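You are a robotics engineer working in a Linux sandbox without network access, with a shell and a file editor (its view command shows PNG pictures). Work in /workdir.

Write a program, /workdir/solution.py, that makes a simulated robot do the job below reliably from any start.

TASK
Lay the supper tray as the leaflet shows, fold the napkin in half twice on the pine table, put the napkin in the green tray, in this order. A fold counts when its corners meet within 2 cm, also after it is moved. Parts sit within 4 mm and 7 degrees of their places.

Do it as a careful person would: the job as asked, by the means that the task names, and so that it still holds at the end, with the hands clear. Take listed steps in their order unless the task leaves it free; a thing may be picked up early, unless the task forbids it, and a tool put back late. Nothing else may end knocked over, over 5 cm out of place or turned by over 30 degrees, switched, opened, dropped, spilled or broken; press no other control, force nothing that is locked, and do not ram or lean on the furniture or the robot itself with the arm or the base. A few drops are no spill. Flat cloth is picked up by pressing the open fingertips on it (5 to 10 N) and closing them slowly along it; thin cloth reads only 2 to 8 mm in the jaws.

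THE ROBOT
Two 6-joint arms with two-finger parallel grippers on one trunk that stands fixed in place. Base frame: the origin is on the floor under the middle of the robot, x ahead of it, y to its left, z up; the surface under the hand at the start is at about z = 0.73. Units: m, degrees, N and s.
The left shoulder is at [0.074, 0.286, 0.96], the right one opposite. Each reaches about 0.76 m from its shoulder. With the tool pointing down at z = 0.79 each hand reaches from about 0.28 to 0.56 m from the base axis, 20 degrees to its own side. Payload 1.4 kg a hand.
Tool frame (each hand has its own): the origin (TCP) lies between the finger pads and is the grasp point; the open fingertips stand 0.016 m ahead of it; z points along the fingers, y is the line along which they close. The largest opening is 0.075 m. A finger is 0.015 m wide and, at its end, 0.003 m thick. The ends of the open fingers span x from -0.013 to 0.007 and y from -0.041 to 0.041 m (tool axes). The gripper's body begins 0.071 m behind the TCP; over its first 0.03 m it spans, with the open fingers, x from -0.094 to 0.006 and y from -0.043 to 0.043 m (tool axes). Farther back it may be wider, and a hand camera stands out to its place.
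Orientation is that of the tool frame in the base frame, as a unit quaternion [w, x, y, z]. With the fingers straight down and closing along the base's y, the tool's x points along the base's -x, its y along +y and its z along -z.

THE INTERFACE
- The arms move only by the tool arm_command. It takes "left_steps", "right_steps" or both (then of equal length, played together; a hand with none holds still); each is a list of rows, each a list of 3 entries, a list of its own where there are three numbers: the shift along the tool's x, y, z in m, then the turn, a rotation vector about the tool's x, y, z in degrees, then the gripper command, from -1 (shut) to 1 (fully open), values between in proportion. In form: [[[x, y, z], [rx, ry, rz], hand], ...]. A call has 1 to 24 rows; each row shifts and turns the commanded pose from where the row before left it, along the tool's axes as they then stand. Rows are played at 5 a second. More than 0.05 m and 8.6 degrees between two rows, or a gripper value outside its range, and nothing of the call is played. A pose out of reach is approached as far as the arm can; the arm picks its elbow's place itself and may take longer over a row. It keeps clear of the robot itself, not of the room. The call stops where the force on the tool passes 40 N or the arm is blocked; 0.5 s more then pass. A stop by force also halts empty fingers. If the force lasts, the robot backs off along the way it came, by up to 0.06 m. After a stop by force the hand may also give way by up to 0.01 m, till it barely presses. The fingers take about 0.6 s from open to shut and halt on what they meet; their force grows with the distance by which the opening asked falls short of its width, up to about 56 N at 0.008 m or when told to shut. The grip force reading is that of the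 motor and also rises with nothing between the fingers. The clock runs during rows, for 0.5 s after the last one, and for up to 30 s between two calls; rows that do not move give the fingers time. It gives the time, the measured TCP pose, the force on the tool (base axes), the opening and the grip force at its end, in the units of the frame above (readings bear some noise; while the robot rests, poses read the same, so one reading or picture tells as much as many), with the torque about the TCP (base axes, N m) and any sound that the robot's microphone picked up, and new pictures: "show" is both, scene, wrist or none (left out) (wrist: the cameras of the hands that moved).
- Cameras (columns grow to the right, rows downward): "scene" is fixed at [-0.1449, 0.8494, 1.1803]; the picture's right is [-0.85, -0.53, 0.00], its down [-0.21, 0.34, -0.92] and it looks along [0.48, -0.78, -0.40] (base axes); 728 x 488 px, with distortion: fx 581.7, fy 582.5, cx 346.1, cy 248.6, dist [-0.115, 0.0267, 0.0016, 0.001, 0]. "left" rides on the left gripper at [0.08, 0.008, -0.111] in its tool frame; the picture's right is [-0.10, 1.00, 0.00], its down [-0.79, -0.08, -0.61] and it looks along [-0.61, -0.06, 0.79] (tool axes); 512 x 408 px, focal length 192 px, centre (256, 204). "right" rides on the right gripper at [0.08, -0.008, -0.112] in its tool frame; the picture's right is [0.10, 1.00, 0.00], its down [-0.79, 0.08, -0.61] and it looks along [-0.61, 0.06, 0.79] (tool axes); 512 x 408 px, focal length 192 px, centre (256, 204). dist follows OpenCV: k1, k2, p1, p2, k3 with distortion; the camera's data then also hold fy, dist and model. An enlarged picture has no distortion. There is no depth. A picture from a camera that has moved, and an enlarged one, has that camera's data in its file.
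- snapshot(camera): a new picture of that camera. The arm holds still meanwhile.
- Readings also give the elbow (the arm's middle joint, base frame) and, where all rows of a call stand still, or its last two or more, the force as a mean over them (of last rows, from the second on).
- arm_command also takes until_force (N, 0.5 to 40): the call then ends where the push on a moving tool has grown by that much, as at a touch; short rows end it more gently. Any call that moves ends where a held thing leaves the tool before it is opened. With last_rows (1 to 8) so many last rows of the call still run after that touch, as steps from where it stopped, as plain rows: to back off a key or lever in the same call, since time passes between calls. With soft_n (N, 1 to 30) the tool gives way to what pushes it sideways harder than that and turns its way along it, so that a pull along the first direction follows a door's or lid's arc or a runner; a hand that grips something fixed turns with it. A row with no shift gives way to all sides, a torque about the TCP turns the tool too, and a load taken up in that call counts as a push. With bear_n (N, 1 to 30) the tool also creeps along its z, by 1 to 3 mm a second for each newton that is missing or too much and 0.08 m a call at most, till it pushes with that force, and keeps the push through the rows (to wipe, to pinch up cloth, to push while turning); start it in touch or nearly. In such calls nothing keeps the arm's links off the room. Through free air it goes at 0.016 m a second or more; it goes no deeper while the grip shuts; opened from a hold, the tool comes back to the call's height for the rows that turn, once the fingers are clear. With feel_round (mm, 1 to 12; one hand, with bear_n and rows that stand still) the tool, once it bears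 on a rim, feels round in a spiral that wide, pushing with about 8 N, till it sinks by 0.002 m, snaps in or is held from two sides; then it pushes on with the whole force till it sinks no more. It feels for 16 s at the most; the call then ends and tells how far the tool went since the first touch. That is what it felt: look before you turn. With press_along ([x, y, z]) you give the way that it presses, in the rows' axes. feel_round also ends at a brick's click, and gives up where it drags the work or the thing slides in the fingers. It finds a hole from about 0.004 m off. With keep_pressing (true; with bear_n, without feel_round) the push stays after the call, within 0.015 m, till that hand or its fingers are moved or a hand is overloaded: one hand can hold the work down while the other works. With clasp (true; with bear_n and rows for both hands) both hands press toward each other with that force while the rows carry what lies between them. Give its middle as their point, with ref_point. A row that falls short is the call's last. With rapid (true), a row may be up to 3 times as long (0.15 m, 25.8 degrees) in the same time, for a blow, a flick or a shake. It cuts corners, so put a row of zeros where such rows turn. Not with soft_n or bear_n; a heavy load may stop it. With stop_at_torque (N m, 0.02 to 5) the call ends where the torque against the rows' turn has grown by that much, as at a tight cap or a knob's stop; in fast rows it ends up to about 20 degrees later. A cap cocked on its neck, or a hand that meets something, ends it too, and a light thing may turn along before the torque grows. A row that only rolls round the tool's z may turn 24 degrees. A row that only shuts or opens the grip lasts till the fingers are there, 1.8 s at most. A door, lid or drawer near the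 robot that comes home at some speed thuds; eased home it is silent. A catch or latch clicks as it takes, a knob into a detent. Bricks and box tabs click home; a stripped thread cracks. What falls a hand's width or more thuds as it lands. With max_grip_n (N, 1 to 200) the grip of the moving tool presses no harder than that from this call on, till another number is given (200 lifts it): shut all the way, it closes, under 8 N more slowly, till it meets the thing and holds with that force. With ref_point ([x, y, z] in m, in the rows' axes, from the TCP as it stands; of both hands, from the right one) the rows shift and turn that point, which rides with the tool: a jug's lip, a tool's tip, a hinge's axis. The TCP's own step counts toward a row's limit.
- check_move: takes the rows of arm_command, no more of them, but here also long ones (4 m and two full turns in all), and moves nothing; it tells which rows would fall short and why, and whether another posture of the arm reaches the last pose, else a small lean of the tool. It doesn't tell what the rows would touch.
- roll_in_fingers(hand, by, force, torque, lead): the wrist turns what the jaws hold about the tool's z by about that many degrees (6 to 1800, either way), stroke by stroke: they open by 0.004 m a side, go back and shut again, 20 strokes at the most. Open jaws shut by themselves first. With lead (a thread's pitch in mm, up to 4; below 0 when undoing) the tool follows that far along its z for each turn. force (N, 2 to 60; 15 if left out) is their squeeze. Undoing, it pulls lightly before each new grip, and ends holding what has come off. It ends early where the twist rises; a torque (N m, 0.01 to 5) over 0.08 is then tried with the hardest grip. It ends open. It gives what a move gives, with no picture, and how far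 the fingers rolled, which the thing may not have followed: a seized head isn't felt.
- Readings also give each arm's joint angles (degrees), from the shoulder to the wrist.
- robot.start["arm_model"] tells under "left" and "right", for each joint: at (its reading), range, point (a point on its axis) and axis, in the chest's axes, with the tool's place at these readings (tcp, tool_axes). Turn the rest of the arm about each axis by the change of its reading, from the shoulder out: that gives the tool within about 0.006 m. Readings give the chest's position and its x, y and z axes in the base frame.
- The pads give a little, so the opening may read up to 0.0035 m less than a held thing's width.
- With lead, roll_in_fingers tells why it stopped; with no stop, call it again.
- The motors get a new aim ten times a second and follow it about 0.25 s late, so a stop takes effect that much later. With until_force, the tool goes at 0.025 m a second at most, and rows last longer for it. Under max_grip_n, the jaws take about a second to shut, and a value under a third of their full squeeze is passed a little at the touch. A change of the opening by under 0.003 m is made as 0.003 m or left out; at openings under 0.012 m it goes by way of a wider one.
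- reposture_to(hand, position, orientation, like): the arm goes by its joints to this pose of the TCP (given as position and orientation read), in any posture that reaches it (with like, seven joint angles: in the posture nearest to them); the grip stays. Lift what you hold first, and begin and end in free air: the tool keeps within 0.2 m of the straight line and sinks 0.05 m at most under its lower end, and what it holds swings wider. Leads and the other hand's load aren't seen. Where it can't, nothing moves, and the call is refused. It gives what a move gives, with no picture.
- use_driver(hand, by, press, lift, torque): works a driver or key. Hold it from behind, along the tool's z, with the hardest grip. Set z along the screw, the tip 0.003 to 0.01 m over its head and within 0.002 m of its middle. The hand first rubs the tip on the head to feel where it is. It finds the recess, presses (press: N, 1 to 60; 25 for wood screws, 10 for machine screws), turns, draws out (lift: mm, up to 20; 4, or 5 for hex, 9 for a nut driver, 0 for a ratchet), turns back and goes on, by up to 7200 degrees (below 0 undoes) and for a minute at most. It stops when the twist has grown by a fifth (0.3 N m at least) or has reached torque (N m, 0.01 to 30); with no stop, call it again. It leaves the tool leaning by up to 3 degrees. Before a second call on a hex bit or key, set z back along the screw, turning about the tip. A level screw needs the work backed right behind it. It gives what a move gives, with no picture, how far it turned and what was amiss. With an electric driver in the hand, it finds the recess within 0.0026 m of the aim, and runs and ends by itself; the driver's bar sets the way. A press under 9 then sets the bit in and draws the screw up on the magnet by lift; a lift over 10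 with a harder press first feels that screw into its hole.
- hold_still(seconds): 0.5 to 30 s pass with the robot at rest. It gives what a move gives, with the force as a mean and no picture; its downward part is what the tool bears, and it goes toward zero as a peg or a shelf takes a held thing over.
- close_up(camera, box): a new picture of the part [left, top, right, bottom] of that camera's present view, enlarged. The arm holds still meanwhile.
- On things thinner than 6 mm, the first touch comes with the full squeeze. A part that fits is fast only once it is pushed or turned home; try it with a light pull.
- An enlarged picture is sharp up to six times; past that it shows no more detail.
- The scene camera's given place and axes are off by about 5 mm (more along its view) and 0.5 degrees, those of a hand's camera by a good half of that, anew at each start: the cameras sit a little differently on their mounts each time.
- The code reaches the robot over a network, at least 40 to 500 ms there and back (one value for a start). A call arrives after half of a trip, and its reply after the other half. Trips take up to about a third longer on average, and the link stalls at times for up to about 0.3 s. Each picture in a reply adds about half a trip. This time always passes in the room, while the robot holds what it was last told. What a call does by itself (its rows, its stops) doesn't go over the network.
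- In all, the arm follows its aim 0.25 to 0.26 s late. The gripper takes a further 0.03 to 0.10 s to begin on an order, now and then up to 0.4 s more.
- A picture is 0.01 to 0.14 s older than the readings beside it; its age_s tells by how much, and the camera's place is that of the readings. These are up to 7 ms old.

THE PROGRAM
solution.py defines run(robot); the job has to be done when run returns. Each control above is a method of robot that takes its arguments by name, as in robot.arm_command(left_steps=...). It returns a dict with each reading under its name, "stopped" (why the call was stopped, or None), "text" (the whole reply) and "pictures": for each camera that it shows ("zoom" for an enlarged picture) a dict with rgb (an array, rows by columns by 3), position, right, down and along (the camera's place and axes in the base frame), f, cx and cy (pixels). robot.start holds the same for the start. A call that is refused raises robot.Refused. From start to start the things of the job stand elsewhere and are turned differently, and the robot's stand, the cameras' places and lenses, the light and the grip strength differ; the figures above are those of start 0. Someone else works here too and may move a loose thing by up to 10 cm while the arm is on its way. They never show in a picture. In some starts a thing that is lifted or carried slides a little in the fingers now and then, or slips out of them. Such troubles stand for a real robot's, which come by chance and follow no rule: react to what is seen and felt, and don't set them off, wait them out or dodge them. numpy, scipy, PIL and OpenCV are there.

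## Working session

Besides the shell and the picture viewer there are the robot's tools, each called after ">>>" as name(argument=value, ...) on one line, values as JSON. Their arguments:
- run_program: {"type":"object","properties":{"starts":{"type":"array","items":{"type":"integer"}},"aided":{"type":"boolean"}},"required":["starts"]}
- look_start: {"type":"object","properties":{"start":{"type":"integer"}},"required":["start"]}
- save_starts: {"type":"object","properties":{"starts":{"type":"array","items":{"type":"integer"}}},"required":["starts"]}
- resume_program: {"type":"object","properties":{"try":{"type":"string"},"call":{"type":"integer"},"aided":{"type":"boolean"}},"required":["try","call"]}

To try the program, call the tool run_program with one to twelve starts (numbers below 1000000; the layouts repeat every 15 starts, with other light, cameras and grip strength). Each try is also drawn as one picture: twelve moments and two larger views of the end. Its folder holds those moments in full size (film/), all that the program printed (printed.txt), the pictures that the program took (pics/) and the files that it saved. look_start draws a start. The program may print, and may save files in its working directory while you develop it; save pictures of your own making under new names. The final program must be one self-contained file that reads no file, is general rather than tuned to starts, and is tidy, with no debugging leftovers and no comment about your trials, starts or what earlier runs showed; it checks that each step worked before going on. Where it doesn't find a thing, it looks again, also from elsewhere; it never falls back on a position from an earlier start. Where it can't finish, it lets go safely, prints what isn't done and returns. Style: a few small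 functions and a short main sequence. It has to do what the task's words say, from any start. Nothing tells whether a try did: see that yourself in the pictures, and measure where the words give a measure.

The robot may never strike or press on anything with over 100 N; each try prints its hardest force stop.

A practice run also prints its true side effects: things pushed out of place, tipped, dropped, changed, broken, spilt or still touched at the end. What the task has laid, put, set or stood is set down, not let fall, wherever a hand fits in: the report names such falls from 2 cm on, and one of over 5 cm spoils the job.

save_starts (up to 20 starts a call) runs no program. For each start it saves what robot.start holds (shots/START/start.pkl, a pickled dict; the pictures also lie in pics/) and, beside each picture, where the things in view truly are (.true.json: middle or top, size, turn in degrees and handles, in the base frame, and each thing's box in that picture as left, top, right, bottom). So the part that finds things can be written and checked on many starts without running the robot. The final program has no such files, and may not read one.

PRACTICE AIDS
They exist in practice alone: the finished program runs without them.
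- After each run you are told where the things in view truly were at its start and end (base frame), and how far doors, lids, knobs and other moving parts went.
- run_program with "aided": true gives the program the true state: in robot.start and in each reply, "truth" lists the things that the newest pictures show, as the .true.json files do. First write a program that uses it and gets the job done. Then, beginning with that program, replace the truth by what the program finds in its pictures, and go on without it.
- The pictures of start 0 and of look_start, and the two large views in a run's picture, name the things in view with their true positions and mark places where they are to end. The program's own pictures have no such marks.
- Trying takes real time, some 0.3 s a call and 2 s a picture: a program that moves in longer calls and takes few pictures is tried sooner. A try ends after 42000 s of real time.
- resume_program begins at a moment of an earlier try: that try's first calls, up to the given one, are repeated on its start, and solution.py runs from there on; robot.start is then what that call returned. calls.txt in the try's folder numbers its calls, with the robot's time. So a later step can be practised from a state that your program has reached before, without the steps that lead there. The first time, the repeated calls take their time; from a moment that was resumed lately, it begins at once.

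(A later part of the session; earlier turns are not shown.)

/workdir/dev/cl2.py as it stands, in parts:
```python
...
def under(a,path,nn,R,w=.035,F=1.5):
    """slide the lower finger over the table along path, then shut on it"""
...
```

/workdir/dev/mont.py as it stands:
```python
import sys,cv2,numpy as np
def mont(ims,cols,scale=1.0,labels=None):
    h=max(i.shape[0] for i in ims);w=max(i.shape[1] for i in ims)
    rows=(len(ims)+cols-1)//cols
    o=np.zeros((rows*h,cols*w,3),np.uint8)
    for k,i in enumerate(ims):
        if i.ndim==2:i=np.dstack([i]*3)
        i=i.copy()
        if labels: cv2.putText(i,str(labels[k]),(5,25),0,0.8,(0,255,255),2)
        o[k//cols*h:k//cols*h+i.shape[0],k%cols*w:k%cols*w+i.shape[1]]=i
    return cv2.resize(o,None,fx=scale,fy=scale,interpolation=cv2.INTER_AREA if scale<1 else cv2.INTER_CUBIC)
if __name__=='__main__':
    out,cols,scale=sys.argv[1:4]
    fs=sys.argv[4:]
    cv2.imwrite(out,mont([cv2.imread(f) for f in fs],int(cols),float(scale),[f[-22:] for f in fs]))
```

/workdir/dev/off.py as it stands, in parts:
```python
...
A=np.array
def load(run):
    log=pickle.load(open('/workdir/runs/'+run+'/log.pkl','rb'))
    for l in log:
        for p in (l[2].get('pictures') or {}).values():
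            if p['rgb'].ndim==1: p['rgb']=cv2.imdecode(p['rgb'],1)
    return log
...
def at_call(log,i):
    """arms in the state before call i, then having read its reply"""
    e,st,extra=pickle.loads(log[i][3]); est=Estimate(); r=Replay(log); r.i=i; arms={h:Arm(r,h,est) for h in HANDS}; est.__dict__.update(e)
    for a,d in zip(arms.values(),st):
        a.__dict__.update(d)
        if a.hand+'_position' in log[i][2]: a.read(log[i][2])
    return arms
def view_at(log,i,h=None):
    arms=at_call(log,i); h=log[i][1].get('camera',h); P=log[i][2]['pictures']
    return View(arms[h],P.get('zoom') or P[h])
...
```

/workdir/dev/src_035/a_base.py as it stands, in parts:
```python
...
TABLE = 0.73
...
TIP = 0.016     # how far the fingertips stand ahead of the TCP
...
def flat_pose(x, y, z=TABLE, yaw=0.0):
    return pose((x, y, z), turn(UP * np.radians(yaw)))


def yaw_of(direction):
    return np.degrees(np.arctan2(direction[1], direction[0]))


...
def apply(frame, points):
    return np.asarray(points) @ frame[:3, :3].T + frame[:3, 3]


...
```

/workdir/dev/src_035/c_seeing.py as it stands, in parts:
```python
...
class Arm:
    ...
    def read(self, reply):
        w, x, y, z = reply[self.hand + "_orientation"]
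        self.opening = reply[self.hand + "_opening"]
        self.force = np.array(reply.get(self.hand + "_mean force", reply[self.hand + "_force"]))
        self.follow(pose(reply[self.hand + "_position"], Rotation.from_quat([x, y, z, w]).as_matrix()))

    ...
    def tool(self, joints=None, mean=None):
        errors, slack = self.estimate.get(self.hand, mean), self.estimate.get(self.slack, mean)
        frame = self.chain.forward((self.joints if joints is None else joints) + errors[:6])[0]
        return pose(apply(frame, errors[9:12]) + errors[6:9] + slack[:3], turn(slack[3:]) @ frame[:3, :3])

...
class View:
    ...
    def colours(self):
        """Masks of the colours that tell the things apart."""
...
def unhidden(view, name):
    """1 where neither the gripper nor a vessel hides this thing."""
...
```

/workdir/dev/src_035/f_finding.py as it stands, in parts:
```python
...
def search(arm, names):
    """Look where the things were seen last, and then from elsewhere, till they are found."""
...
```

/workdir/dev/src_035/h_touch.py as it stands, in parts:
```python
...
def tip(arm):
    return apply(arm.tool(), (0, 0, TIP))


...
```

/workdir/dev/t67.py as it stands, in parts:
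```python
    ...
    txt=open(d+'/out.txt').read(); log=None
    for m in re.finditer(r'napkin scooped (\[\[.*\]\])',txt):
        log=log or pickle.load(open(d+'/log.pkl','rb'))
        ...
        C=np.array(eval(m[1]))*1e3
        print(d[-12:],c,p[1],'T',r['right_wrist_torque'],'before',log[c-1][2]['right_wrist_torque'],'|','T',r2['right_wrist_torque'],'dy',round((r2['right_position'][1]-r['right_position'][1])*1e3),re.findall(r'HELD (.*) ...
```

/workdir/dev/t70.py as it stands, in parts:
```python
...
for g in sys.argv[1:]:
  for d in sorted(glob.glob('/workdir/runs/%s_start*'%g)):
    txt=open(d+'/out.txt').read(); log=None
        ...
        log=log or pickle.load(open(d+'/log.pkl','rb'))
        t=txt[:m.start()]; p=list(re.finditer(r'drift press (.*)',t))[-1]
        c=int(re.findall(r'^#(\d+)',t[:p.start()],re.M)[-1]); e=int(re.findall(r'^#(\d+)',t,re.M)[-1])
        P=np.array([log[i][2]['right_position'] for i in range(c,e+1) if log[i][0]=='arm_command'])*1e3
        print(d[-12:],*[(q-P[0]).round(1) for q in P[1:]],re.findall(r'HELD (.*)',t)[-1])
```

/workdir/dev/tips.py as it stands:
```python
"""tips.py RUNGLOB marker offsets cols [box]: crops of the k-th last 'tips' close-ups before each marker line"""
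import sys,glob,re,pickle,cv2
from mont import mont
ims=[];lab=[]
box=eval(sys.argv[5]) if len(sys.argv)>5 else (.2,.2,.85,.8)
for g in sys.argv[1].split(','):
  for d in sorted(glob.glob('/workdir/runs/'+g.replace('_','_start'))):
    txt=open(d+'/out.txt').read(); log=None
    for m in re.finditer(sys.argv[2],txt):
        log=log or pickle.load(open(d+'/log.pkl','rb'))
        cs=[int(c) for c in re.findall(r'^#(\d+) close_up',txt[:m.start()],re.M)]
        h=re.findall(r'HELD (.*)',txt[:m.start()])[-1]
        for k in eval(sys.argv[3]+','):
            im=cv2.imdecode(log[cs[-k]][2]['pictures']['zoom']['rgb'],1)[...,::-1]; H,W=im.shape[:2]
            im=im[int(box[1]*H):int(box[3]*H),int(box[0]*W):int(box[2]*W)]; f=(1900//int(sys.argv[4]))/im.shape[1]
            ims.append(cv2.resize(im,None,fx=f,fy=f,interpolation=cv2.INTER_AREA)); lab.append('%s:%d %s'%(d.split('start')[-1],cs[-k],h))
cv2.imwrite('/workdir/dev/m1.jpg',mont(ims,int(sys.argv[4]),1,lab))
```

```bash
cd /workdir; python3 dev/nap.py 035 | grep -v "gathered\|carried\|inside\| down " | cut -c1-125; grep -h "^wall" runs/035_start*/out.txt | cut -c1-10 | tr '\n' ' '
```

```text
== 165 layout 0
      NOTE variant {'tamps': (0.04, -0.04, 0)}
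      HELD [1.7, 1.7] [5.7, 8.1]
  #216 pinched  sides 288.0 281.0 top 0.748
  #221 FOLD1    c2-c1 [-3  8 -1] c3-c0 [-2 12  0] top 0.745
      NOTE ends [-251.    3.]
      HELD [2.7] [7.2]
      NOTE swept 0 20
  #232 scooped  c2-c1 [  2   4 -13] c3-c0 [-6  5 -1] top 0.755
      NOTE ends [ 11. 179.]
  #239 FOLD2    c0 [ 616 -285  732] c1[-1 -7 -1] c2[-4  2  7] c3[-7  7 -1] max 15 top 0.761
      NOTE ends [-161.    2.]
  #256 creased  c0 [ 615 -280  731] c1[ 2 -4  1] c2[0 4 7] c3[-7  7  0] max 14 top 0.755
      NOTE ends [-158.   12.]
      HELD 1.7
  #265 held     c0 [ 613 -288  731] c1[ 3 -3  1] c2[0 6 7] c3[-7  7  0] max 14 top 0.758
  #284 TRAY     c0 [575 265 737] c1[ 3 -1  1] c2[-2 12  3] c3[-9  0 -1] max 14 top 0.766
== 167 layout 2
      NOTE variant {'tamps': (0.04, -0.04, 0)}
      HELD [1.8, 1.8] [7.6, 5.9]
  #289 pinched  sides 285.0 279.0 top 0.753
  #294 FOLD1    c2-c1 [-6  3 -1] c3-c0 [-8  5 -1] top 0.746
      NOTE ends [-254.    0.]
      HELD [2.5] [9.2]
      NOTE swept 0 22
  #305 scooped  c2-c1 [-8 -4 -4] c3-c0 [-8  1 -1] top 0.753
      NOTE ends [ 10. 180.]
  #312 FOLD2    c0 [ 603 -299  732] c1[ -1 -10   0] c2[-8  1 11] c3[-9  3 -1] max 17 top 0.753
      NOTE ends [-160.    0.]
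  #329 creased  c0 [ 604 -296  732] c1[-1 -2  0] c2[-9  6 12] c3[-10   4  -1] max 16 top 0.753
      NOTE ends [-158.   10.]
      HELD 2.2
  #338 held     c0 [ 602 -303  732] c1[-1  2  1] c2[-8  8 12] c3[-10   3  -1] max 16 top 0.76
      if time.time() - s.t0 > 2100: raise RuntimeError('wall time')
      RuntimeError: wall time
== 168 layout 3
      NOTE variant {'tamps': (0,)}
      HELD [1.7, 1.7] [7.0, 6.2]
  #218 pinched  sides 288.0 281.0 top 0.748
  #223 FOLD1    c2-c1 [-5  4 -1] c3-c0 [-8  8  0] top 0.744
      NOTE ends [-257.   -2.]
      HELD [2.8] [6.5]
      NOTE swept 0 7
  #233 scooped  c2-c1 [-5  1  0] c3-c0 [-11   3   0] top 0.751
      NOTE ends [ 12. 182.]
  #240 FOLD2    c0 [ 560 -297  731] c1[-2 -4  1] c2[-6  6  3] c3[-12   5   0] max 13 top 0.761
      NOTE ends [-158.    0.]
  #247 creased  c0 [ 560 -296  732] c1[-1 -4  0] c2[-5  6  2] c3[-12   4  -1] max 13 top 0.76
      NOTE ends [-158.    6.]
      HELD 7.6
  #256 held     c0 [ 559 -303  731] c1[-1 -3  1] c2[-2 13  3] c3[-12   4   0] max 16 top 0.767
  #275 TRAY     c0 [454 250 737] c1[-2  3  1] c2[-1 25  1] c3[-11   5  -1] max 25 top 0.766
== 169 layout 4
      NOTE variant {'tamps': (0.04, -0.04, 0)}
      Trying the relish dish again: the relish dish is no longer there
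      HELD [1.8, 1.8] [6.9, 7.2]
  #256 pinched  sides 283.0 281.0 top 0.747
  #261 FOLD1    c2-c1 [-5  5 -2] c3-c0 [ 0 15  0] top 0.746
      NOTE ends [-267.    6.]
      HELD [1.6] [8.5]
      NOTE swept 1 12
  #271 scooped  c2-c1 [-1  4 -1] c3-c0 [-1 13  0] top 0.746
      NOTE ends [  7. 237.]
      Trying again: the napkin's corners do not meet
      Trying again: the napkin's corners do not meet
      Trying again: the napkin's corners do not meet
      Not done: putting the napkin in the green tray (the napkin's corners do not meet)
== 170 layout 5
      NOTE variant {'tamps': (0,)}
      HELD [1.8, 1.8] [7.5, 9.4]
  #210 pinched  sides 283.0 282.0 top 0.752
      Trying again: the ridge is not in the napkin's middle
      HELD [2.0, 1.8] [6.5, 6.1]
  #230 pinched  sides 282.0 284.0 top 0.752
      Trying again: the ridge is not in the napkin's middle
      HELD [1.8, 1.5] [8.9, 8.3]
  #250 pinched  sides 281.0 283.0 top 0.75
      Trying again: the ridge is not in the napkin's middle
      HELD [1.8, 1.8] [4.4, 7.0]
  #269 pinched  sides 287.0 276.0 top 0.749
  #274 FOLD1    c2-c1 [-12  10   1] c3-c0 [-4 13  0] top 0.746
      NOTE ends [-213.    1.]
      HELD [2.2] [9.1]
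      NOTE swept 24 0
  #284 scooped  c2-c1 [-17  -2   8] c3-c0 [-5 11  0] top 0.758
      NOTE ends [  5. 181.]
  #291 FOLD2    c0 [ 655 -245  731] c1[-16  -2   1] c2[-29   9  14] c3[-6 12  0] max 33 top 0.766
      NOTE ends [-169.  -10.]
  #298 creased  c0 [ 655 -244  731] c1[-16  -3   1] c2[-28   6   9] c3[-6 11  0] max 30 top 0.766
      NOTE ends [-197.    8.]
      HELD 0.0
  #307 held     c0 [ 655 -248  731] c1[-15  -2   1] c2[-27   6   8] c3[-6 12  0] max 28 top 0.766
      Trying again: the napkin is not in the fingers
  #309 FOLD2    c0 [ 655 -248  731] c1[-15  -2   1] c2[-27   6   8] c3[-6 12  0] max 28 top 0.766
      NOTE ends [-171.  -10.]
  #316 creased  c0 [ 655 -247  731] c1[-15  -3   1] c2[-27   3   8] c3[-6 11  0] max 28 top 0.766
      NOTE ends [-196.    6.]
      HELD 2.2
  #325 held     c0 [ 655 -253  731] c1[-15  -3   1] c2[-28   3   8] c3[-6 12  0] max 29 top 0.766
      if time.time() - s.t0 > 2100: raise RuntimeError('wall time')
      RuntimeError: wall time
== 171 layout 6
      NOTE variant {'tamps': (0.04, -0.04, 0)}
      HELD [1.8, 1.8] [5.5, 5.4]
  #216 pinched  sides 286.0 271.0 top 0.751
  #221 FOLD1    c2-c1 [-2  2  0] c3-c0 [-4  3 -1] top 0.744
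      NOTE ends [-261.    2.]
      HELD [2.7] [6.3]
      NOTE swept 0 28
  #231 scooped  c2-c1 [-2  0  0] c3-c0 [-5  2 -1] top 0.749
      NOTE ends [ 11. 186.]
  #238 FOLD2    c0 [ 606 -299  732] c1[ 0 -8  0] c2[-2  2  2] c3[-4  5 -1] max 13 top 0.752
      NOTE ends [-161.    2.]
  #255 creased  c0 [ 607 -297  732] c1[ 0 -3  1] c2[-2  6  2] c3[-5  5 -1] max 9 top 0.752
      NOTE ends [-159.   10.]
      HELD 2.3
  #264 held     c0 [ 607 -295  732] c1[-1 -3  0] c2[-2  6  2] c3[-4  4 -1] max 9 top 0.752
  #283 TRAY     c0 [498 172 737] c1[1 1 0] c2[0 9 1] c3[-3  6 -1] max 9 top 0.754
== 172 layout 7
      NOTE variant {'tamps': (0,)}
      Trying the rice bowl again: a move was stopped: stopped in row 5 (right hand): the held thing left the tool; the comman
      HELD [1.8, 1.8] [4.3, 6.6]
  #311 pinched  sides 287.0 282.0 top 0.746
  #316 FOLD1    c2-c1 [-3  3  0] c3-c0 [-7  8  0] top 0.744
      NOTE ends [-219.    1.]
      HELD [2.3] [6.8]
      NOTE swept 0 0
  #327 scooped  c2-c1 [ 7 -5 -3] c3-c0 [-9  4 -1] top 0.75
      NOTE ends [ -1. 180.]
  #334 FOLD2    c0 [ 655 -244  732] c1[-26  59   1] c2[-25  38   1] c3[-10   3  -1] max 64 top 0.764
      NOTE ends [-162.   -2.]
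  #341 creased  c0 [ 655 -244  732] c1[-26  59   1] c2[-25  39   1] c3[-10   3  -1] max 64 top 0.764
      NOTE ends [-196.    8.]
      HELD 2.5
  #350 held     c0 [ 654 -248  732] c1[-25  58   1] c2[-18  39   1] c3[-9  3 -1] max 63 top 0.763
  #369 TRAY     c0 [572 236 736] c1[-23  48   2] c2[-11  32   2] c3[-11  -3   0] max 53 top 0.768
== 174 layout 9
      NOTE variant {'tamps': (0,)}
      Trying the relish dish again: the relish dish is no longer there
      HELD [1.9, 1.9] [6.7, 6.4]
  #267 pinched  sides 288.0 282.0 top 0.748
  #272 FOLD1    c2-c1 [-8  7  1] c3-c0 [-7  9  0] top 0.745
      NOTE ends [-215.    1.]
      HELD [2.4] [10.4]
      NOTE swept 8 0
  #283 scooped  c2-c1 [-7  5 -9] c3-c0 [-11   2   0] top 0.76
      NOTE ends [ 17. 189.]
  #290 FOLD2    c0 [ 653 -247  732] c1[-17 -12  -1] c2[-19   4  10] c3[-12   2  -1] max 21 top 0.768
      NOTE ends [-164.   -2.]
  #297 creased  c0 [ 653 -247  732] c1[-17 -11  -1] c2[-18   5   9] c3[-12   2  -1] max 20 top 0.767
      NOTE ends [-164.    4.]
      HELD 7.3
  #306 held     c0 [ 652 -253  732] c1[-16  -9  -1] c2[-17   9   8] c3[-12   2  -1] max 20 top 0.775
  #325 TRAY     c0 [545 227 737] c1[-15  -5   0] c2[-8 27  3] c3[-12   4  -1] max 32 top 0.769
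== 175 layout 10
      NOTE variant {'tamps': (0.04, -0.04, 0)}
      HELD [1.9, 1.8] [4.6, 6.5]
  #224 pinched  sides 271.0 278.0 top 0.747
      Trying again: the napkin is out of reach
      Trying again: the napkin is out of reach
      Trying again: the napkin is out of reach
      Not done: the first fold, the second fold, putting the napkin in the green tray (the napkin is out of reach)
== 176 layout 11
      NOTE variant {'tamps': (0,)}
      HELD [1.9, 1.9] [6.2, 4.9]
  #228 pinched  sides 288.0 282.0 top 0.746
  #233 FOLD1    c2-c1 [-6  5  1] c3-c0 [-9  8  0] top 0.745
      NOTE ends [-259.   -2.]
      HELD [2.8] [7.0]
      NOTE swept 0 7
  #244 scooped  c2-c1 [ -3  41 -46] c3-c0 [-11   4   0] top 0.777
      NOTE ends [ 10. 182.]
  #251 FOLD2    c0 [ 560 -298  731] c1[-55  28   2] c2[-7 11 27] c3[-12   5   0] max 61 top 0.76
      NOTE ends [-162.    0.]
  #258 creased  c0 [ 560 -297  731] c1[-52  29   1] c2[-6 16 25] c3[-11   4   0] max 59 top 0.757
      NOTE ends [-156.   16.]
      HELD 2.2
  #267 held     c0 [ 558 -305  731] c1[-51  30   1] c2[12 53 17] c3[-12   4   0] max 68 top 0.762
  #286 TRAY     c0 [362 247 736] c1[-50  39   1] c2[11 43 21] c3[-12   3   0] max 64 top 0.761
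== 177 layout 12
      NOTE variant {'tamps': (0.04, -0.04, 0)}
      Trying the tea cup again: the tea cup is no longer there
      HELD [1.9, 1.9] [9.4, 12.3]
  #261 pinched  sides 286.0 284.0 top 0.748
  #266 FOLD1    c2-c1 [-4  8  0] c3-c0 [-6  9  0] top 0.744
      NOTE ends [-261.    1.]
      HELD [2.2] [10.8]
      NOTE swept 0 17
  #277 scooped  c2-c1 [-6  1  0] c3-c0 [-8  5 -1] top 0.756
      NOTE ends [  9. 183.]
  #284 FOLD2    c0 [ 564 -286  731] c1[ 5 -4  1] c2[-1  6  2] c3[-9  8  0] max 18 top 0.76
      NOTE ends [-166.   -3.]
  #301 creased  c0 [ 563 -283  731] c1[ 7 -1  1] c2[1 8 3] c3[-8  9  0] max 18 top 0.758
      NOTE ends [-159.   12.]
      HELD 1.9
  #310 held     c0 [ 564 -284  731] c1[7 0 1] c2[0 9 3] c3[-9  8  0] max 17 top 0.758
  #329 TRAY     c0 [508 162 737] c1[6 5 0] c2[-2  9  1] c3[-8  0 -1] max 14 top 0.759
== 178 layout 13
      NOTE variant {'tamps': (0,)}
      HELD [1.9, 1.9] [5.6, 8.6]
  #272 pinched  sides 287.0 281.0 top 0.748
  #277 FOLD1    c2-c1 [-8  8  1] c3-c0 [-4 11  0] top 0.745
      NOTE ends [-264.   -1.]
      HELD [2.6] [5.8]
      NOTE swept 0 10
  #288 scooped  c2-c1 [-10   4   0] c3-c0 [-6  8  0] top 0.752
      NOTE ends [  6. 181.]
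  #295 FOLD2    c0 [ 558 -293  731] c1[ 3 -6  0] c2[-3  6  8] c3[-5 13  0] max 20 top 0.757
      NOTE ends [-163.    1.]
  #302 creased  c0 [ 560 -287  731] c1[5 2 0] c2[-2  8  8] c3[-6 12  0] max 14 top 0.754
      NOTE ends [-156.   12.]
      HELD 2.2
  #311 held     c0 [ 559 -298  731] c1[5 3 0] c2[-2 10  8] c3[-6 12  0] max 14 top 0.754
  #330 TRAY     c0 [442 249 736] c1[3 7 1] c2[-4 11  3] c3[-7  8  0] max 12 top 0.755
wall 1616. wall 2135. wall 1797. wall 1738. wall 2100. wall 1853. wall 2090. wall 1927. wall 1055. wall 1680. wall 1868. wall 2012. 
```

```bash
cd /workdir/dev; sed -i 's/> 2100/> 2700/' head.py; python3 tips.py '035_169,035_170,035_172,035_174,035_176,035_165' 'napkin scooped' 3,2,1 6 '(.1,.1,.95,.8)'
```

```text
(no output)
```

View /workdir/dev/m1.jpg

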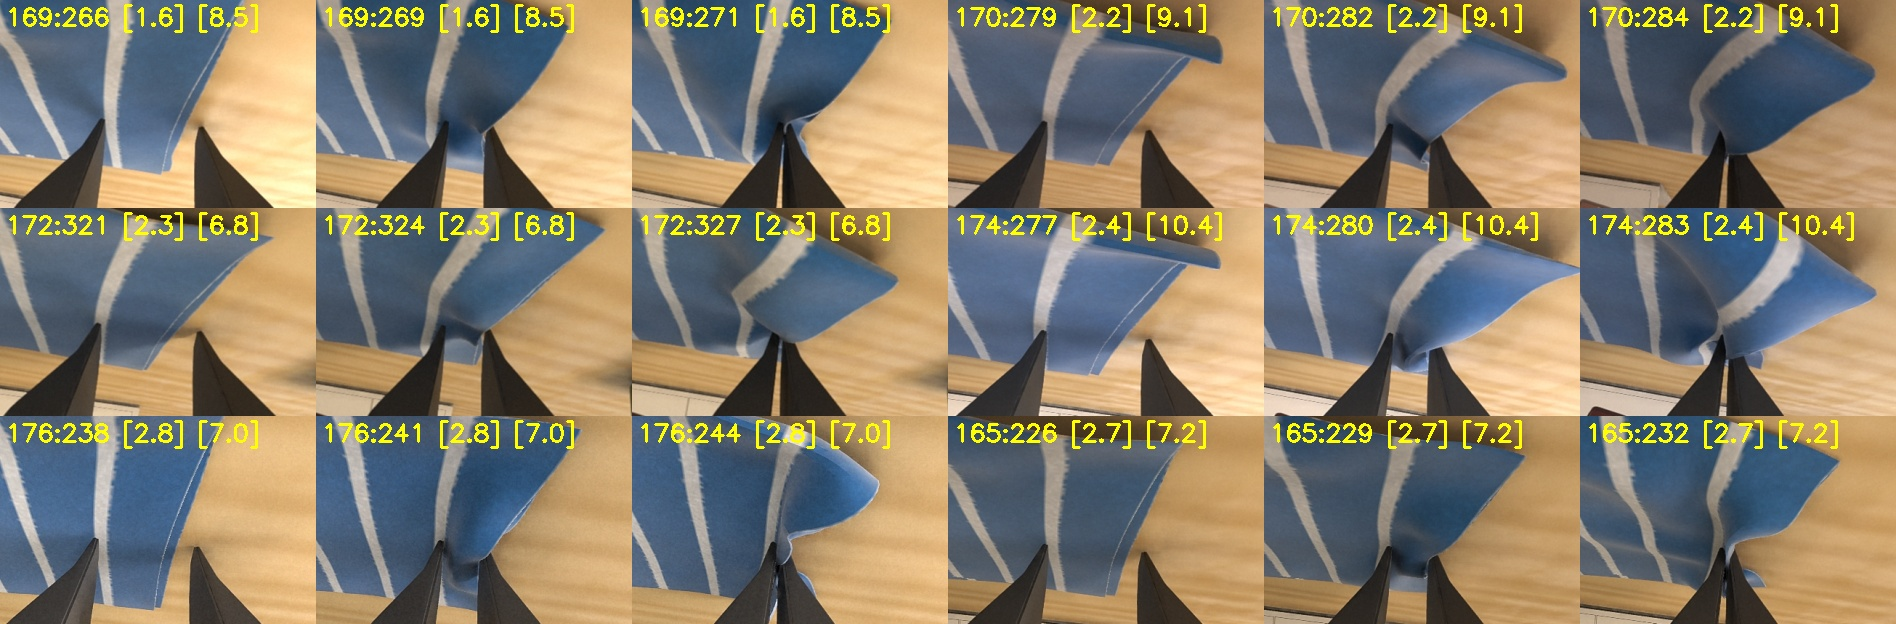

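```bash
cd /workdir/dev; cat show2.py | head -30; for s in 165 168 170 171 172 174 176 177 178; do echo -n "$s: "; awk '/napkin FOLD1/{f=1} f&&/reaching/{printf "%s/%s ",$3,$4} f&&/^#/&&/wrist|scene/{printf "%s ",$1} /napkin FOLD2/{exit}' ../runs/035_start$s/out.txt; echo; done
```

```text
import sys,pickle,cv2
from mont import mont
# show2.py cols scale run:i,j,a-b[cam] ...
ims=[];lab=[]
for a in sys.argv[3:]:
    run,idx=a.split(':'); log=pickle.load(open('/workdir/runs/'+run.replace('_','_start')+'/log.pkl','rb'))
    for t in idx.split(','):
        cam=t[-1] if t[-1].isalpha() else ''; t=t.rstrip('lrs'); lo,hi=(t.split('-')*2)[:2]
        for i in range(int(lo),min(int(hi)+1,len(log))):
            for c,p in (log[i][2].get('pictures') or {}).items():
                c=log[i][1].get('camera',c)
                if cam and c[0]!=cam: continue
                im=p['rgb']; im=(cv2.imdecode(im,1) if im.ndim==1 else im)[...,::-1]
                f=min(512/im.shape[1],408/im.shape[0])
                if f<1: im=cv2.resize(im,None,fx=f,fy=f,interpolation=cv2.INTER_AREA)
                ims.append(im);lab.append(f'{run.split("_")[1]}:{i}{c[0]}')
cv2.imwrite('/workdir/dev/m1.jpg',mont(ims,int(sys.argv[1]),float(sys.argv[2]),lab))
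165: 2/1 #223 #231 0/1 0/1 0/1 0/1 0/1 #234 0/1 0/1 0/1 0/1 0/1 0/1 #238 #239 
168: 0/1 #225 #232 0/1 0/1 0/1 0/1 0/1 #235 0/1 0/1 0/1 0/1 0/1 0/1 #239 #240 
170: 7/1 #276 #283 0/1 0/1 0/1 0/1 0/1 #286 0/1 0/1 0/1 0/1 0/1 0/1 #290 #291 
171: 1/1 #223 #230 0/1 0/1 0/1 0/1 0/1 #233 0/1 0/1 0/1 0/1 0/1 0/1 #237 #238 
172: 7/1 #318 #326 0/1 0/1 0/1 0/1 0/1 #329 0/1 0/1 0/1 0/1 0/1 0/1 #333 #334 
174: 7/1 #274 #282 0/1 0/1 0/1 0/1 0/1 #285 0/1 0/1 0/1 0/1 0/1 0/1 #289 #290 
176: 0/1 #235 #243 0/1 0/1 0/1 0/1 0/1 #246 0/1 0/1 0/1 0/1 0/1 0/1 #250 #251 
177: 0/1 #268 #276 0/1 0/1 0/1 0/1 0/1 #279 0/1 0/1 0/1 0/1 0/1 0/1 #283 #284 
178: 0/1 #279 #287 0/1 0/1 0/1 0/1 0/1 #290 0/1 0/1 0/1 0/1 0/1 0/1 #294 #295 
```

```bash
cd /workdir/dev; python3 show2.py 4 .95 035_170:286,290,292 035_174:285,289,291 035_172:329,333,335 035_176:246,250,252 035_171:233,237,239
```

```text
(no output)
```

View /workdir/dev/m1.jpg

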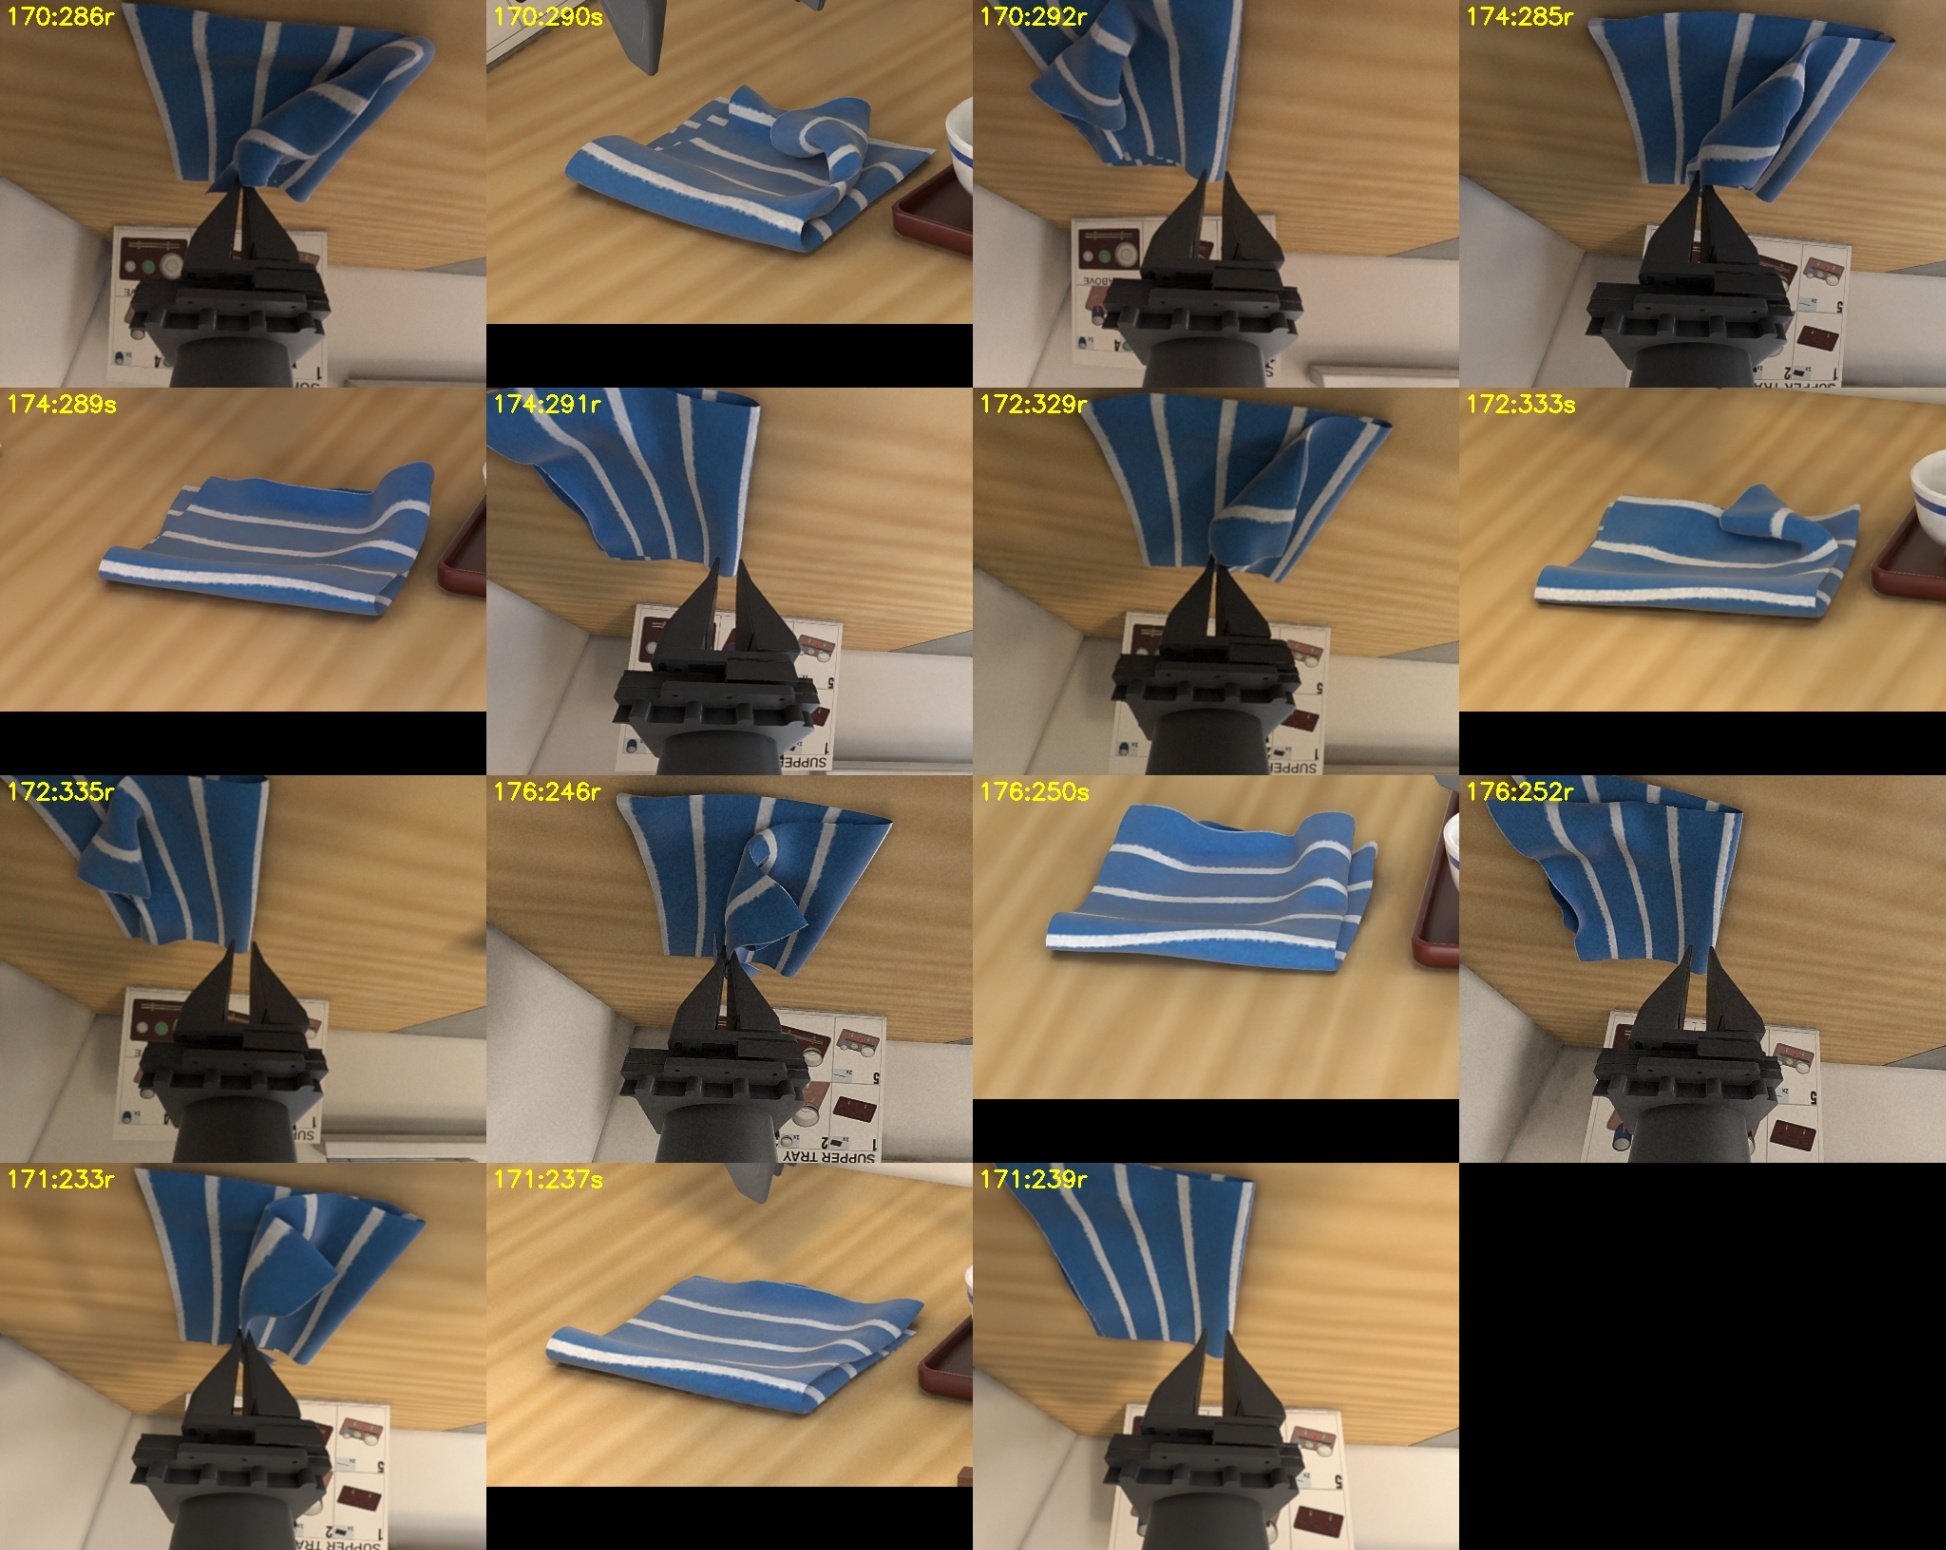

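```bash
cd /workdir/dev; cat > t72.py <<'EOF'
exec(open("off.py").read())
import re
for g in sys.argv[1:]:
  for d in sorted(glob.glob('/workdir/runs/%s_start*'%g)):
    txt=open(d+'/out.txt').read(); log=None
    for m in re.finditer(r'napkin scooped (\[\[.*\]\])',txt):
        log=log or pickle.load(open(d+'/log.pkl','rb'))
        t=txt[:m.start()]; p=list(re.finditer(r'drift press (.*)',t))[-1]
        c=int(re.findall(r'^#(\d+)',t[:p.start()],re.M)[-1]); a=at_call(log,c)['right']
        C=A(eval(re.findall(r'napkin FOLD1 (\[\[.*\]\])',t)[-1])); yaw=yaw_of(C[1]-C[0])-90; S=flat_pose(*C[1,:2],TABLE,yaw)
        L=np.linalg.inv(S)@a.tool(); e=Rotation.from_matrix(L[:3,:3]).as_euler('ZXY',degrees=True)
        f=re.search(r'napkin (FOLD\d) (\[\[.*\]\])',txt[m.end():]); R=A(eval(f[2]))*1e3 if f and f[1]=='FOLD2' else None
        K=A(eval(m[1]))*1e3; i=lambda v:str(np.round(v).astype(int).tolist()).replace(' ','')
        print(d[-3:],'L%2d'%(int(d[-3:])%15),'strip',i(tip(a)[:2]*1e3),round(yaw),'yaw %d tilt %d'%(round(e[0]),round(180-e[2])),'at',i(apply(L,(0,0,TIP))[:2]*1e3),'T',log[c][2]['right_wrist_torque'][0],re.findall(r'HELD (.*)',t)[-1],'z',i(K[1:3,2]-730),'->',*([i(R[1]-R[0]),i(R[2]-R[3])] if R is not None else []))
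EOF
python3 t72.py 030 032 034 035 | sort -k9,9n -t' ' | awk '{print}' | sed 's/L /L0/' | sort -k9,9n
```

```text
108 L03 strip [489,13] -3 yaw 0 tilt 19 at [-82,-9] T 0.16 [2.4] [7.9] z [1,1] -> [-5,4,2] [-13,0,3]
118 L13 strip [489,11] -1 yaw -1 tilt 19 at [-78,-19] T 0.21 [2.5] [11.5] z [1,1] -> [-1,3,2] [6,13,3]
158 L08 strip [493,15] -2 yaw -1 tilt 19 at [-76,-16] T 0.24 [1.9] [13.1] z [1,1] -> [-1,57,0] [-8,54,5]
176 L11 strip [499,10] -2 yaw -1 tilt 19 at [-72,-8] T 0.24 [2.8] [7.0] z [47,1] -> [-55,28,2] [5,6,27]
178 L13 strip [492,11] -1 yaw -1 tilt 19 at [-74,-17] T 0.2 [2.6] [5.8] z [1,1] -> [3,-6,0] [2,-7,8]
106 L01 strip [488,16] -1 yaw -1 tilt 20 at [-74,-13] T 0.17 [2.2] [10.9] z [2,1] -> [-11,0,1] [-6,7,5]
132 L12 strip [482,15] 0 yaw -2 tilt 20 at [-78,-12] T 0.15 [2.5] [10.7] z [1,1] -> [-16,0,2] [-9,10,3]
136 L01 strip [493,12] -1 yaw -2 tilt 20 at [-75,-17] T 0.19 [2.3] [12.1] z [1,1] -> [-1,-9,0] [2,-3,4]
137 L02 strip [519,3] 0 yaw -1 tilt 20 at [-79,-13] T 0.18 [2.6] [5.2] z [1,1] -> [1,-4,0] [4,0,3]
138 L03 strip [496,11] -2 yaw -1 tilt 20 at [-74,-13] T 0.18 [2.4] [9.3] z [1,1] -> [-2,-4,1] [2,-3,3]
141 L06 strip [512,20] -2 yaw -15 tilt 20 at [-105,3] T 0.14 [2.4] [12.2] z [2,1] -> [-188,2,42] [-214,11,27]
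147 L12 strip [486,10] 0 yaw -2 tilt 20 at [-78,-14] T 0.15 [2.8] [7.9] z [1,1] -> [0,-2,1] [10,3,3]
148 L13 strip [492,13] -2 yaw -1 tilt 20 at [-78,-13] T 0.22 [2.2] [6.3] z [1,1] -> [3,-6,1] [2,-5,3]
151 L01 strip [491,14] -2 yaw -1 tilt 20 at [-75,-12] T 0.18 [2.4] [10.7] z [1,2] -> [3,-7,1] [2,-8,2]
153 L03 strip [495,11] -2 yaw -1 tilt 20 at [-74,-12] T 0.21 [3.0] [8.0] z [1,1] -> [-1,-5,2] [4,4,15]
161 L11 strip [497,14] -1 yaw -1 tilt 20 at [-70,-9] T 0.22 [2.3] [9.1] z [1,1] -> [-2,-6,-1] [-3,0,3]
163 L13 strip [495,10] -2 yaw -1 tilt 20 at [-73,-19] T 0.24 [3.2] [7.6] z [1,1] -> [1,-8,0] [8,0,8]
167 L02 strip [522,0] 1 yaw -1 tilt 20 at [-74,-14] T 0.26 [2.5] [9.2] z [5,1] -> [-1,-10,0] [1,-2,12]
168 L03 strip [502,12] -3 yaw -1 tilt 20 at [-72,-9] T 0.17 [2.8] [6.5] z [1,1] -> [-2,-4,1] [6,1,3]
177 L12 strip [483,18] 0 yaw -1 tilt 20 at [-77,-8] T 0.14 [2.2] [10.8] z [1,1] -> [5,-4,1] [8,-2,2]
119 L14 strip [532,23] -1 yaw -1 tilt 25 at [-80,-18] T 0.16 [2.0] [14.7] z [28,14] ->
119 L14 strip [534,14] -1 yaw -1 tilt 25 at [-80,-18] T 0.19 [2.0] [7.3] z [32,10] ->
119 L14 strip [539,17] -2 yaw 0 tilt 25 at [-79,-9] T 0.16 [1.8] [12.8] z [6,2] ->
149 L14 strip [529,18] -1 yaw -1 tilt 25 at [-81,-15] T 0.17 [2.2] [10.5] z [2,1] -> [0,0,1] [-1,4,3]
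164 L14 strip [537,14] 0 yaw -1 tilt 25 at [-76,-17] T 0.18 [10.6] [10.9] z [28,2] ->
171 L06 strip [543,16] -1 yaw -1 tilt 25 at [-72,-3] T 0.14 [2.7] [6.3] z [1,1] -> [0,-8,0] [2,-3,3]
165 L00 strip [545,18] -2 yaw -1 tilt 29 at [-75,-11] T 0.25 [2.7] [7.2] z [14,1] -> [-1,-7,-1] [3,-5,8]
119 L14 strip [533,29] -1 yaw -1 tilt 30 at [-80,-20] T 0.18 [1.8] [10.5] z [18,7] ->
154 L04 strip [543,55] 6 yaw -1 tilt 30 at [-77,-2] T 0.13 [1.7] [8.6] z [2,1] ->
164 L14 strip [540,20] 0 yaw -2 tilt 30 at [-71,-15] T 0.2 [2.7] [6.0] z [33,1] -> [-13,-8,-1] [-8,-5,3]
169 L04 strip [546,53] 5 yaw 0 tilt 30 at [-77,-6] T 0.17 [1.6] [8.5] z [2,1] ->
150 L00 strip [547,15] -1 yaw 0 tilt 31 at [-70,-11] T 0.26 [1.9] [7.1] z [6,5] -> [-26,-18,1] [0,50,3]
112 L07 strip [555,51] 3 yaw 0 tilt 34 at [-80,-11] T 0.21 [1.9] [7.9] z [1,1] ->
172 L07 strip [553,62] 4 yaw 8 tilt 34 at [-79,-10] T 0.2 [2.3] [6.8] z [4,1] -> [-26,59,1] [-15,35,2]
112 L07 strip [540,59] 7 yaw -1 tilt 35 at [-76,-13] T 0.17 [1.9] [11.0] z [9,4] ->
112 L07 strip [540,66] 7 yaw -1 tilt 35 at [-75,-15] T 0.24 [2.2] [7.9] z [15,7] -> [-13,-3,2] [-4,12,9]
112 L07 strip [546,51] 6 yaw -2 tilt 35 at [-75,-16] T 0.18 [1.9] [10.1] z [10,9] ->
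114 L09 strip [558,49] 2 yaw 0 tilt 35 at [-77,-5] T 0.22 [2.6] [8.1] z [1,1] -> [-11,1,1] [-13,1,3]
140 L05 strip [562,56] 3 yaw -1 tilt 35 at [-76,-8] T 0.2 [2.6] [6.0] z [1,1] -> [2,1,0] [3,1,5]
142 L07 strip [551,50] 4 yaw 0 tilt 35 at [-81,-14] T 0.26 [2.7] [7.5] z [1,1] -> [-3,-13,-1] [5,-8,2]
144 L09 strip [556,58] 4 yaw 0 tilt 35 at [-75,-9] T 0.19 [2.5] [7.3] z [1,1] -> [-5,-10,-1] [4,-5,2]
170 L05 strip [563,56] 3 yaw 6 tilt 35 at [-72,-8] T 0.19 [2.2] [9.1] z [10,18] -> [-16,-2,1] [-23,-3,14]
174 L09 strip [565,53] 1 yaw 8 tilt 35 at [-76,-1] T 0.18 [2.4] [10.4] z [14,5] -> [-17,-12,-1] [-7,2,11]
```

```bash
cd /workdir/runs
grep -nE "NOTE|side|Trying|reaching|corners|stand|leaflet" 035_start175/out.txt | tail -42 | cut -c1-130; echo; grep -E "NOTE s|side|Trying|drift|corners|napkin pinched" 035_start170/out.txt | head -34 | cut -c1-170; grep -h "NOTE strip" 035_start*/out.txt | uniq
```

```text
1:NOTE variant {'tamps': (0.04, -0.04, 0)}
44:   stand [ 0.346  0.358 -0.076  4.   ]
45:   leaflet [ 0.624  0.76  -0.154  0.   ]
238:   corners [[702, 107], [393, 133], [359, -183], [671, -221]] [1, 0, 1, 1]
240:   NOTE spread [ 41. -42.   6.] gain 176 slack 6 [0, 2] 
241:   reaching left 49 1
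242:   reaching right 2 1
255:   corners [[741, 81], [421, 96], [408, -231], [729, -246]] [1, 0, 1, 1]
257:   NOTE spread [-4. -6.  2.] gain 7 slack 0 [1, 3] 
444:   corners [[743, 81], [421, 97], [407, -229], [727, -246]] [1, 0, 1, 1]
446:   NOTE spread [-4. -6.  3.] gain 9 slack 0 [1, 3] 
447:   reaching left 49 1
448:   reaching right 2 1
461:   corners [[734, 79], [421, 86], [414, -239], [731, -246]] [1, 1, 1, 1]
463:   NOTE spread [-5. -2.  1.] gain 3 slack 4 [0, 2] 
464:   NOTE strip [ 0.185 -0.11 ] 8
465:   reaching left 20 0.9
466:   reaching right 11 1
471:   side left -161 151
472:   side right -159 161
486:   side left -80 136
488:   side right -139 135
501:   corners [[732, 75], [429, 88], [421, -233], [721, -246]] [1, 1, 1, 1]
503:   NOTE spread [-6. -3.  2.] gain 6 slack 18 [0, 2] 
504:   reaching left 59 -0.61
505:Trying again: the napkin is out of reach
511:   corners [[732, 75], [429, 88], [422, -233], [723, -246]] [1, 1, 1, 1]
513:   NOTE spread [-6. -3.  2.] gain 6 slack 18 [0, 2] 
514:   reaching left 59 -0.43
515:Trying again: the napkin is out of reach
521:   corners [[732, 75], [429, 88], [422, -233], [723, -246]] [1, 1, 1, 1]
523:   NOTE spread [-6. -3.  2.] gain 6 slack 18 [0, 2] 
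524:   reaching left 54 -0.63
525:Trying again: the napkin is out of reach
531:   corners [[732, 77], [429, 90], [423, -233], [723, -246]] [1, 1, 1, 1]
533:   NOTE spread [-7. -4.  2.] gain 6 slack 18 [0, 2] 
534:   reaching left 59 -0.3

   corners [[727, 186], [408, 187], [415, -142], [734, -139]] [1, 1, 1, 1]
   NOTE spread [-3. -9. -2.] gain 4 slack 3 [0, 2] 
   corners [[727, 188], [408, 187], [415, -144], [732, -139]] [1, 1, 1, 1]
   NOTE spread [-1. -7. -1.] gain 4 slack 0 [0, 2] 
   NOTE strip [ 0.198 -0.086] 5
   side left -165 157
   side right -160 162
   drift press [-1.9 -1.3  3.2][0.5 0.5 0.4] [ 0.3 -3.1  2.7][-0.6  0.1 -0.5]
   drift ease [-4.4 -3.  -0.5][ 0.3  1.  -0. ] [-0.4 -1.5 -0.1][-0.6  0.1 -0.3]
  napkin pinched [[0.717, -0.146, 0.731], [0.714, 0.178, 0.731], [0.431, 0.182, 0.731], [0.435, -0.139, 0.731]] 0.752 0.91
   side left -125 145
   side right -140 138
   drift press [-0.9 -1.   0.8][ 0.4  0.1 -0. ] [ 0.7 -3.6  1.2][-0.6  0.4 -0.2]
   drift ease [ 4.8 -1.   1.8][ 0.3 -1.4  0.2] [ 4.2 -4.3  1.3][-0.2 -0.4 -0.7]
   corners [[722, 183], [419, 188], [424, -137], [725, -140]] [1, 1, 1, 1]
   NOTE spread [ -4. -10.  -1.] gain 5 slack 18 [0, 2] 
   drift press [-2.1 -1.9  1. ][ 0.   0.2 -0.6] [ 1.2 -0.2  0.5][-0.1 -0.1 -0.3]
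   drift ease [-3.   5.2  1.3][ 0.6  0.7 -0.1] [13.4  1.7  0.9][ 1.1 -2.5 -0.3]
   corners [[734, 171], [415, 186], [406, -143], [725, -154]] [1, 1, 1, 1]
   NOTE spread [-2. -1.  1.] gain 2 slack 0 [0, 2] 
Trying again: the ridge is not in the napkin's middle
   corners [[732, 173], [415, 186], [406, -143], [723, -154]] [1, 1, 1, 1]
   NOTE spread [-1. -1.  1.] gain 2 slack 1 [0, 2] 
   NOTE strip [ 0.198 -0.084] 5
   side left -159 157
   side right -159 161
   drift press [-3.5 -3.1  1.4][ 0.4  0.7 -0.4] [ 1.4 -3.8  0.9][-0.4 -0.2 -0.3]
   drift ease [-1.3 -3.3  0.4][ 0.   0.4 -0.1] [-0.  -3.3 -0.1][-0.6  0.1 -0.4]
  napkin pinched [[0.706, -0.161, 0.731], [0.722, 0.162, 0.731], [0.441, 0.184, 0.731], [0.423, -0.138, 0.731]] 0.752 0.91
   side left -127 148
   side right -142 139
   drift press [-2.7 -0.6  0.2][0.4 0.4 0. ] [ 1.  -3.5  0.1][-0.3 -0.  -0.2]
   drift ease [ 1.2 -2.7  1.7][ 0.3 -0.4  0. ] [ 5.8 -2.1  1.1][ 0.  -1.1 -0.4]
   corners [[733, 169], [427, 190], [413, -137], [715, -154]] [1, 1, 1, 1]
   NOTE strip [ 0.219 -0.126] 0
   NOTE strip [ 0.204 -0.142] 3
   NOTE strip [ 0.219 -0.126] 0
   NOTE strip [ 0.192 -0.09 ] 6
   NOTE strip [ 0.198 -0.086] 5
   NOTE strip [ 0.198 -0.084] 5
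   NOTE strip [ 0.22  -0.126] 0
   NOTE strip [ 0.195 -0.08 ] 6
   NOTE strip [ 0.198 -0.092] 4
   NOTE strip [ 0.185 -0.11 ] 8
   NOTE strip [ 0.22  -0.126] 0
   NOTE strip [ 0.219 -0.126] 0
```

```bash
cd /workdir/dev; cat > t73.py <<'EOF'
exec(open("off.py").read())
VERB[0]=False; ims=[];lab=[]
for a in sys.argv[1:]:
    run,c=a.split(':'); log=load(run.replace('_','_start'))
    for c in c.split(','):
        v=view_at(log,int(c[:-1]),{'l':'left','r':'right'}[c[-1]]); m=v.colours()
        im=np.uint8(np.clip(v.rgb,0,255))[...,::-1].copy(); ims.append(im.copy()); lab.append(a)
        im[m['cloth']]=(255,0,255); im[m['white']]=(0,255,0); im[unhidden(v,'napkin')<1]//=2; ims.append(im); lab.append('')
cv2.imwrite('m1.jpg',mont(ims,4,.9,lab))
EOF
python3 t73.py 035_175:224l 035_170:210l,230l 035_174:267l
```

```text
(no output)
```

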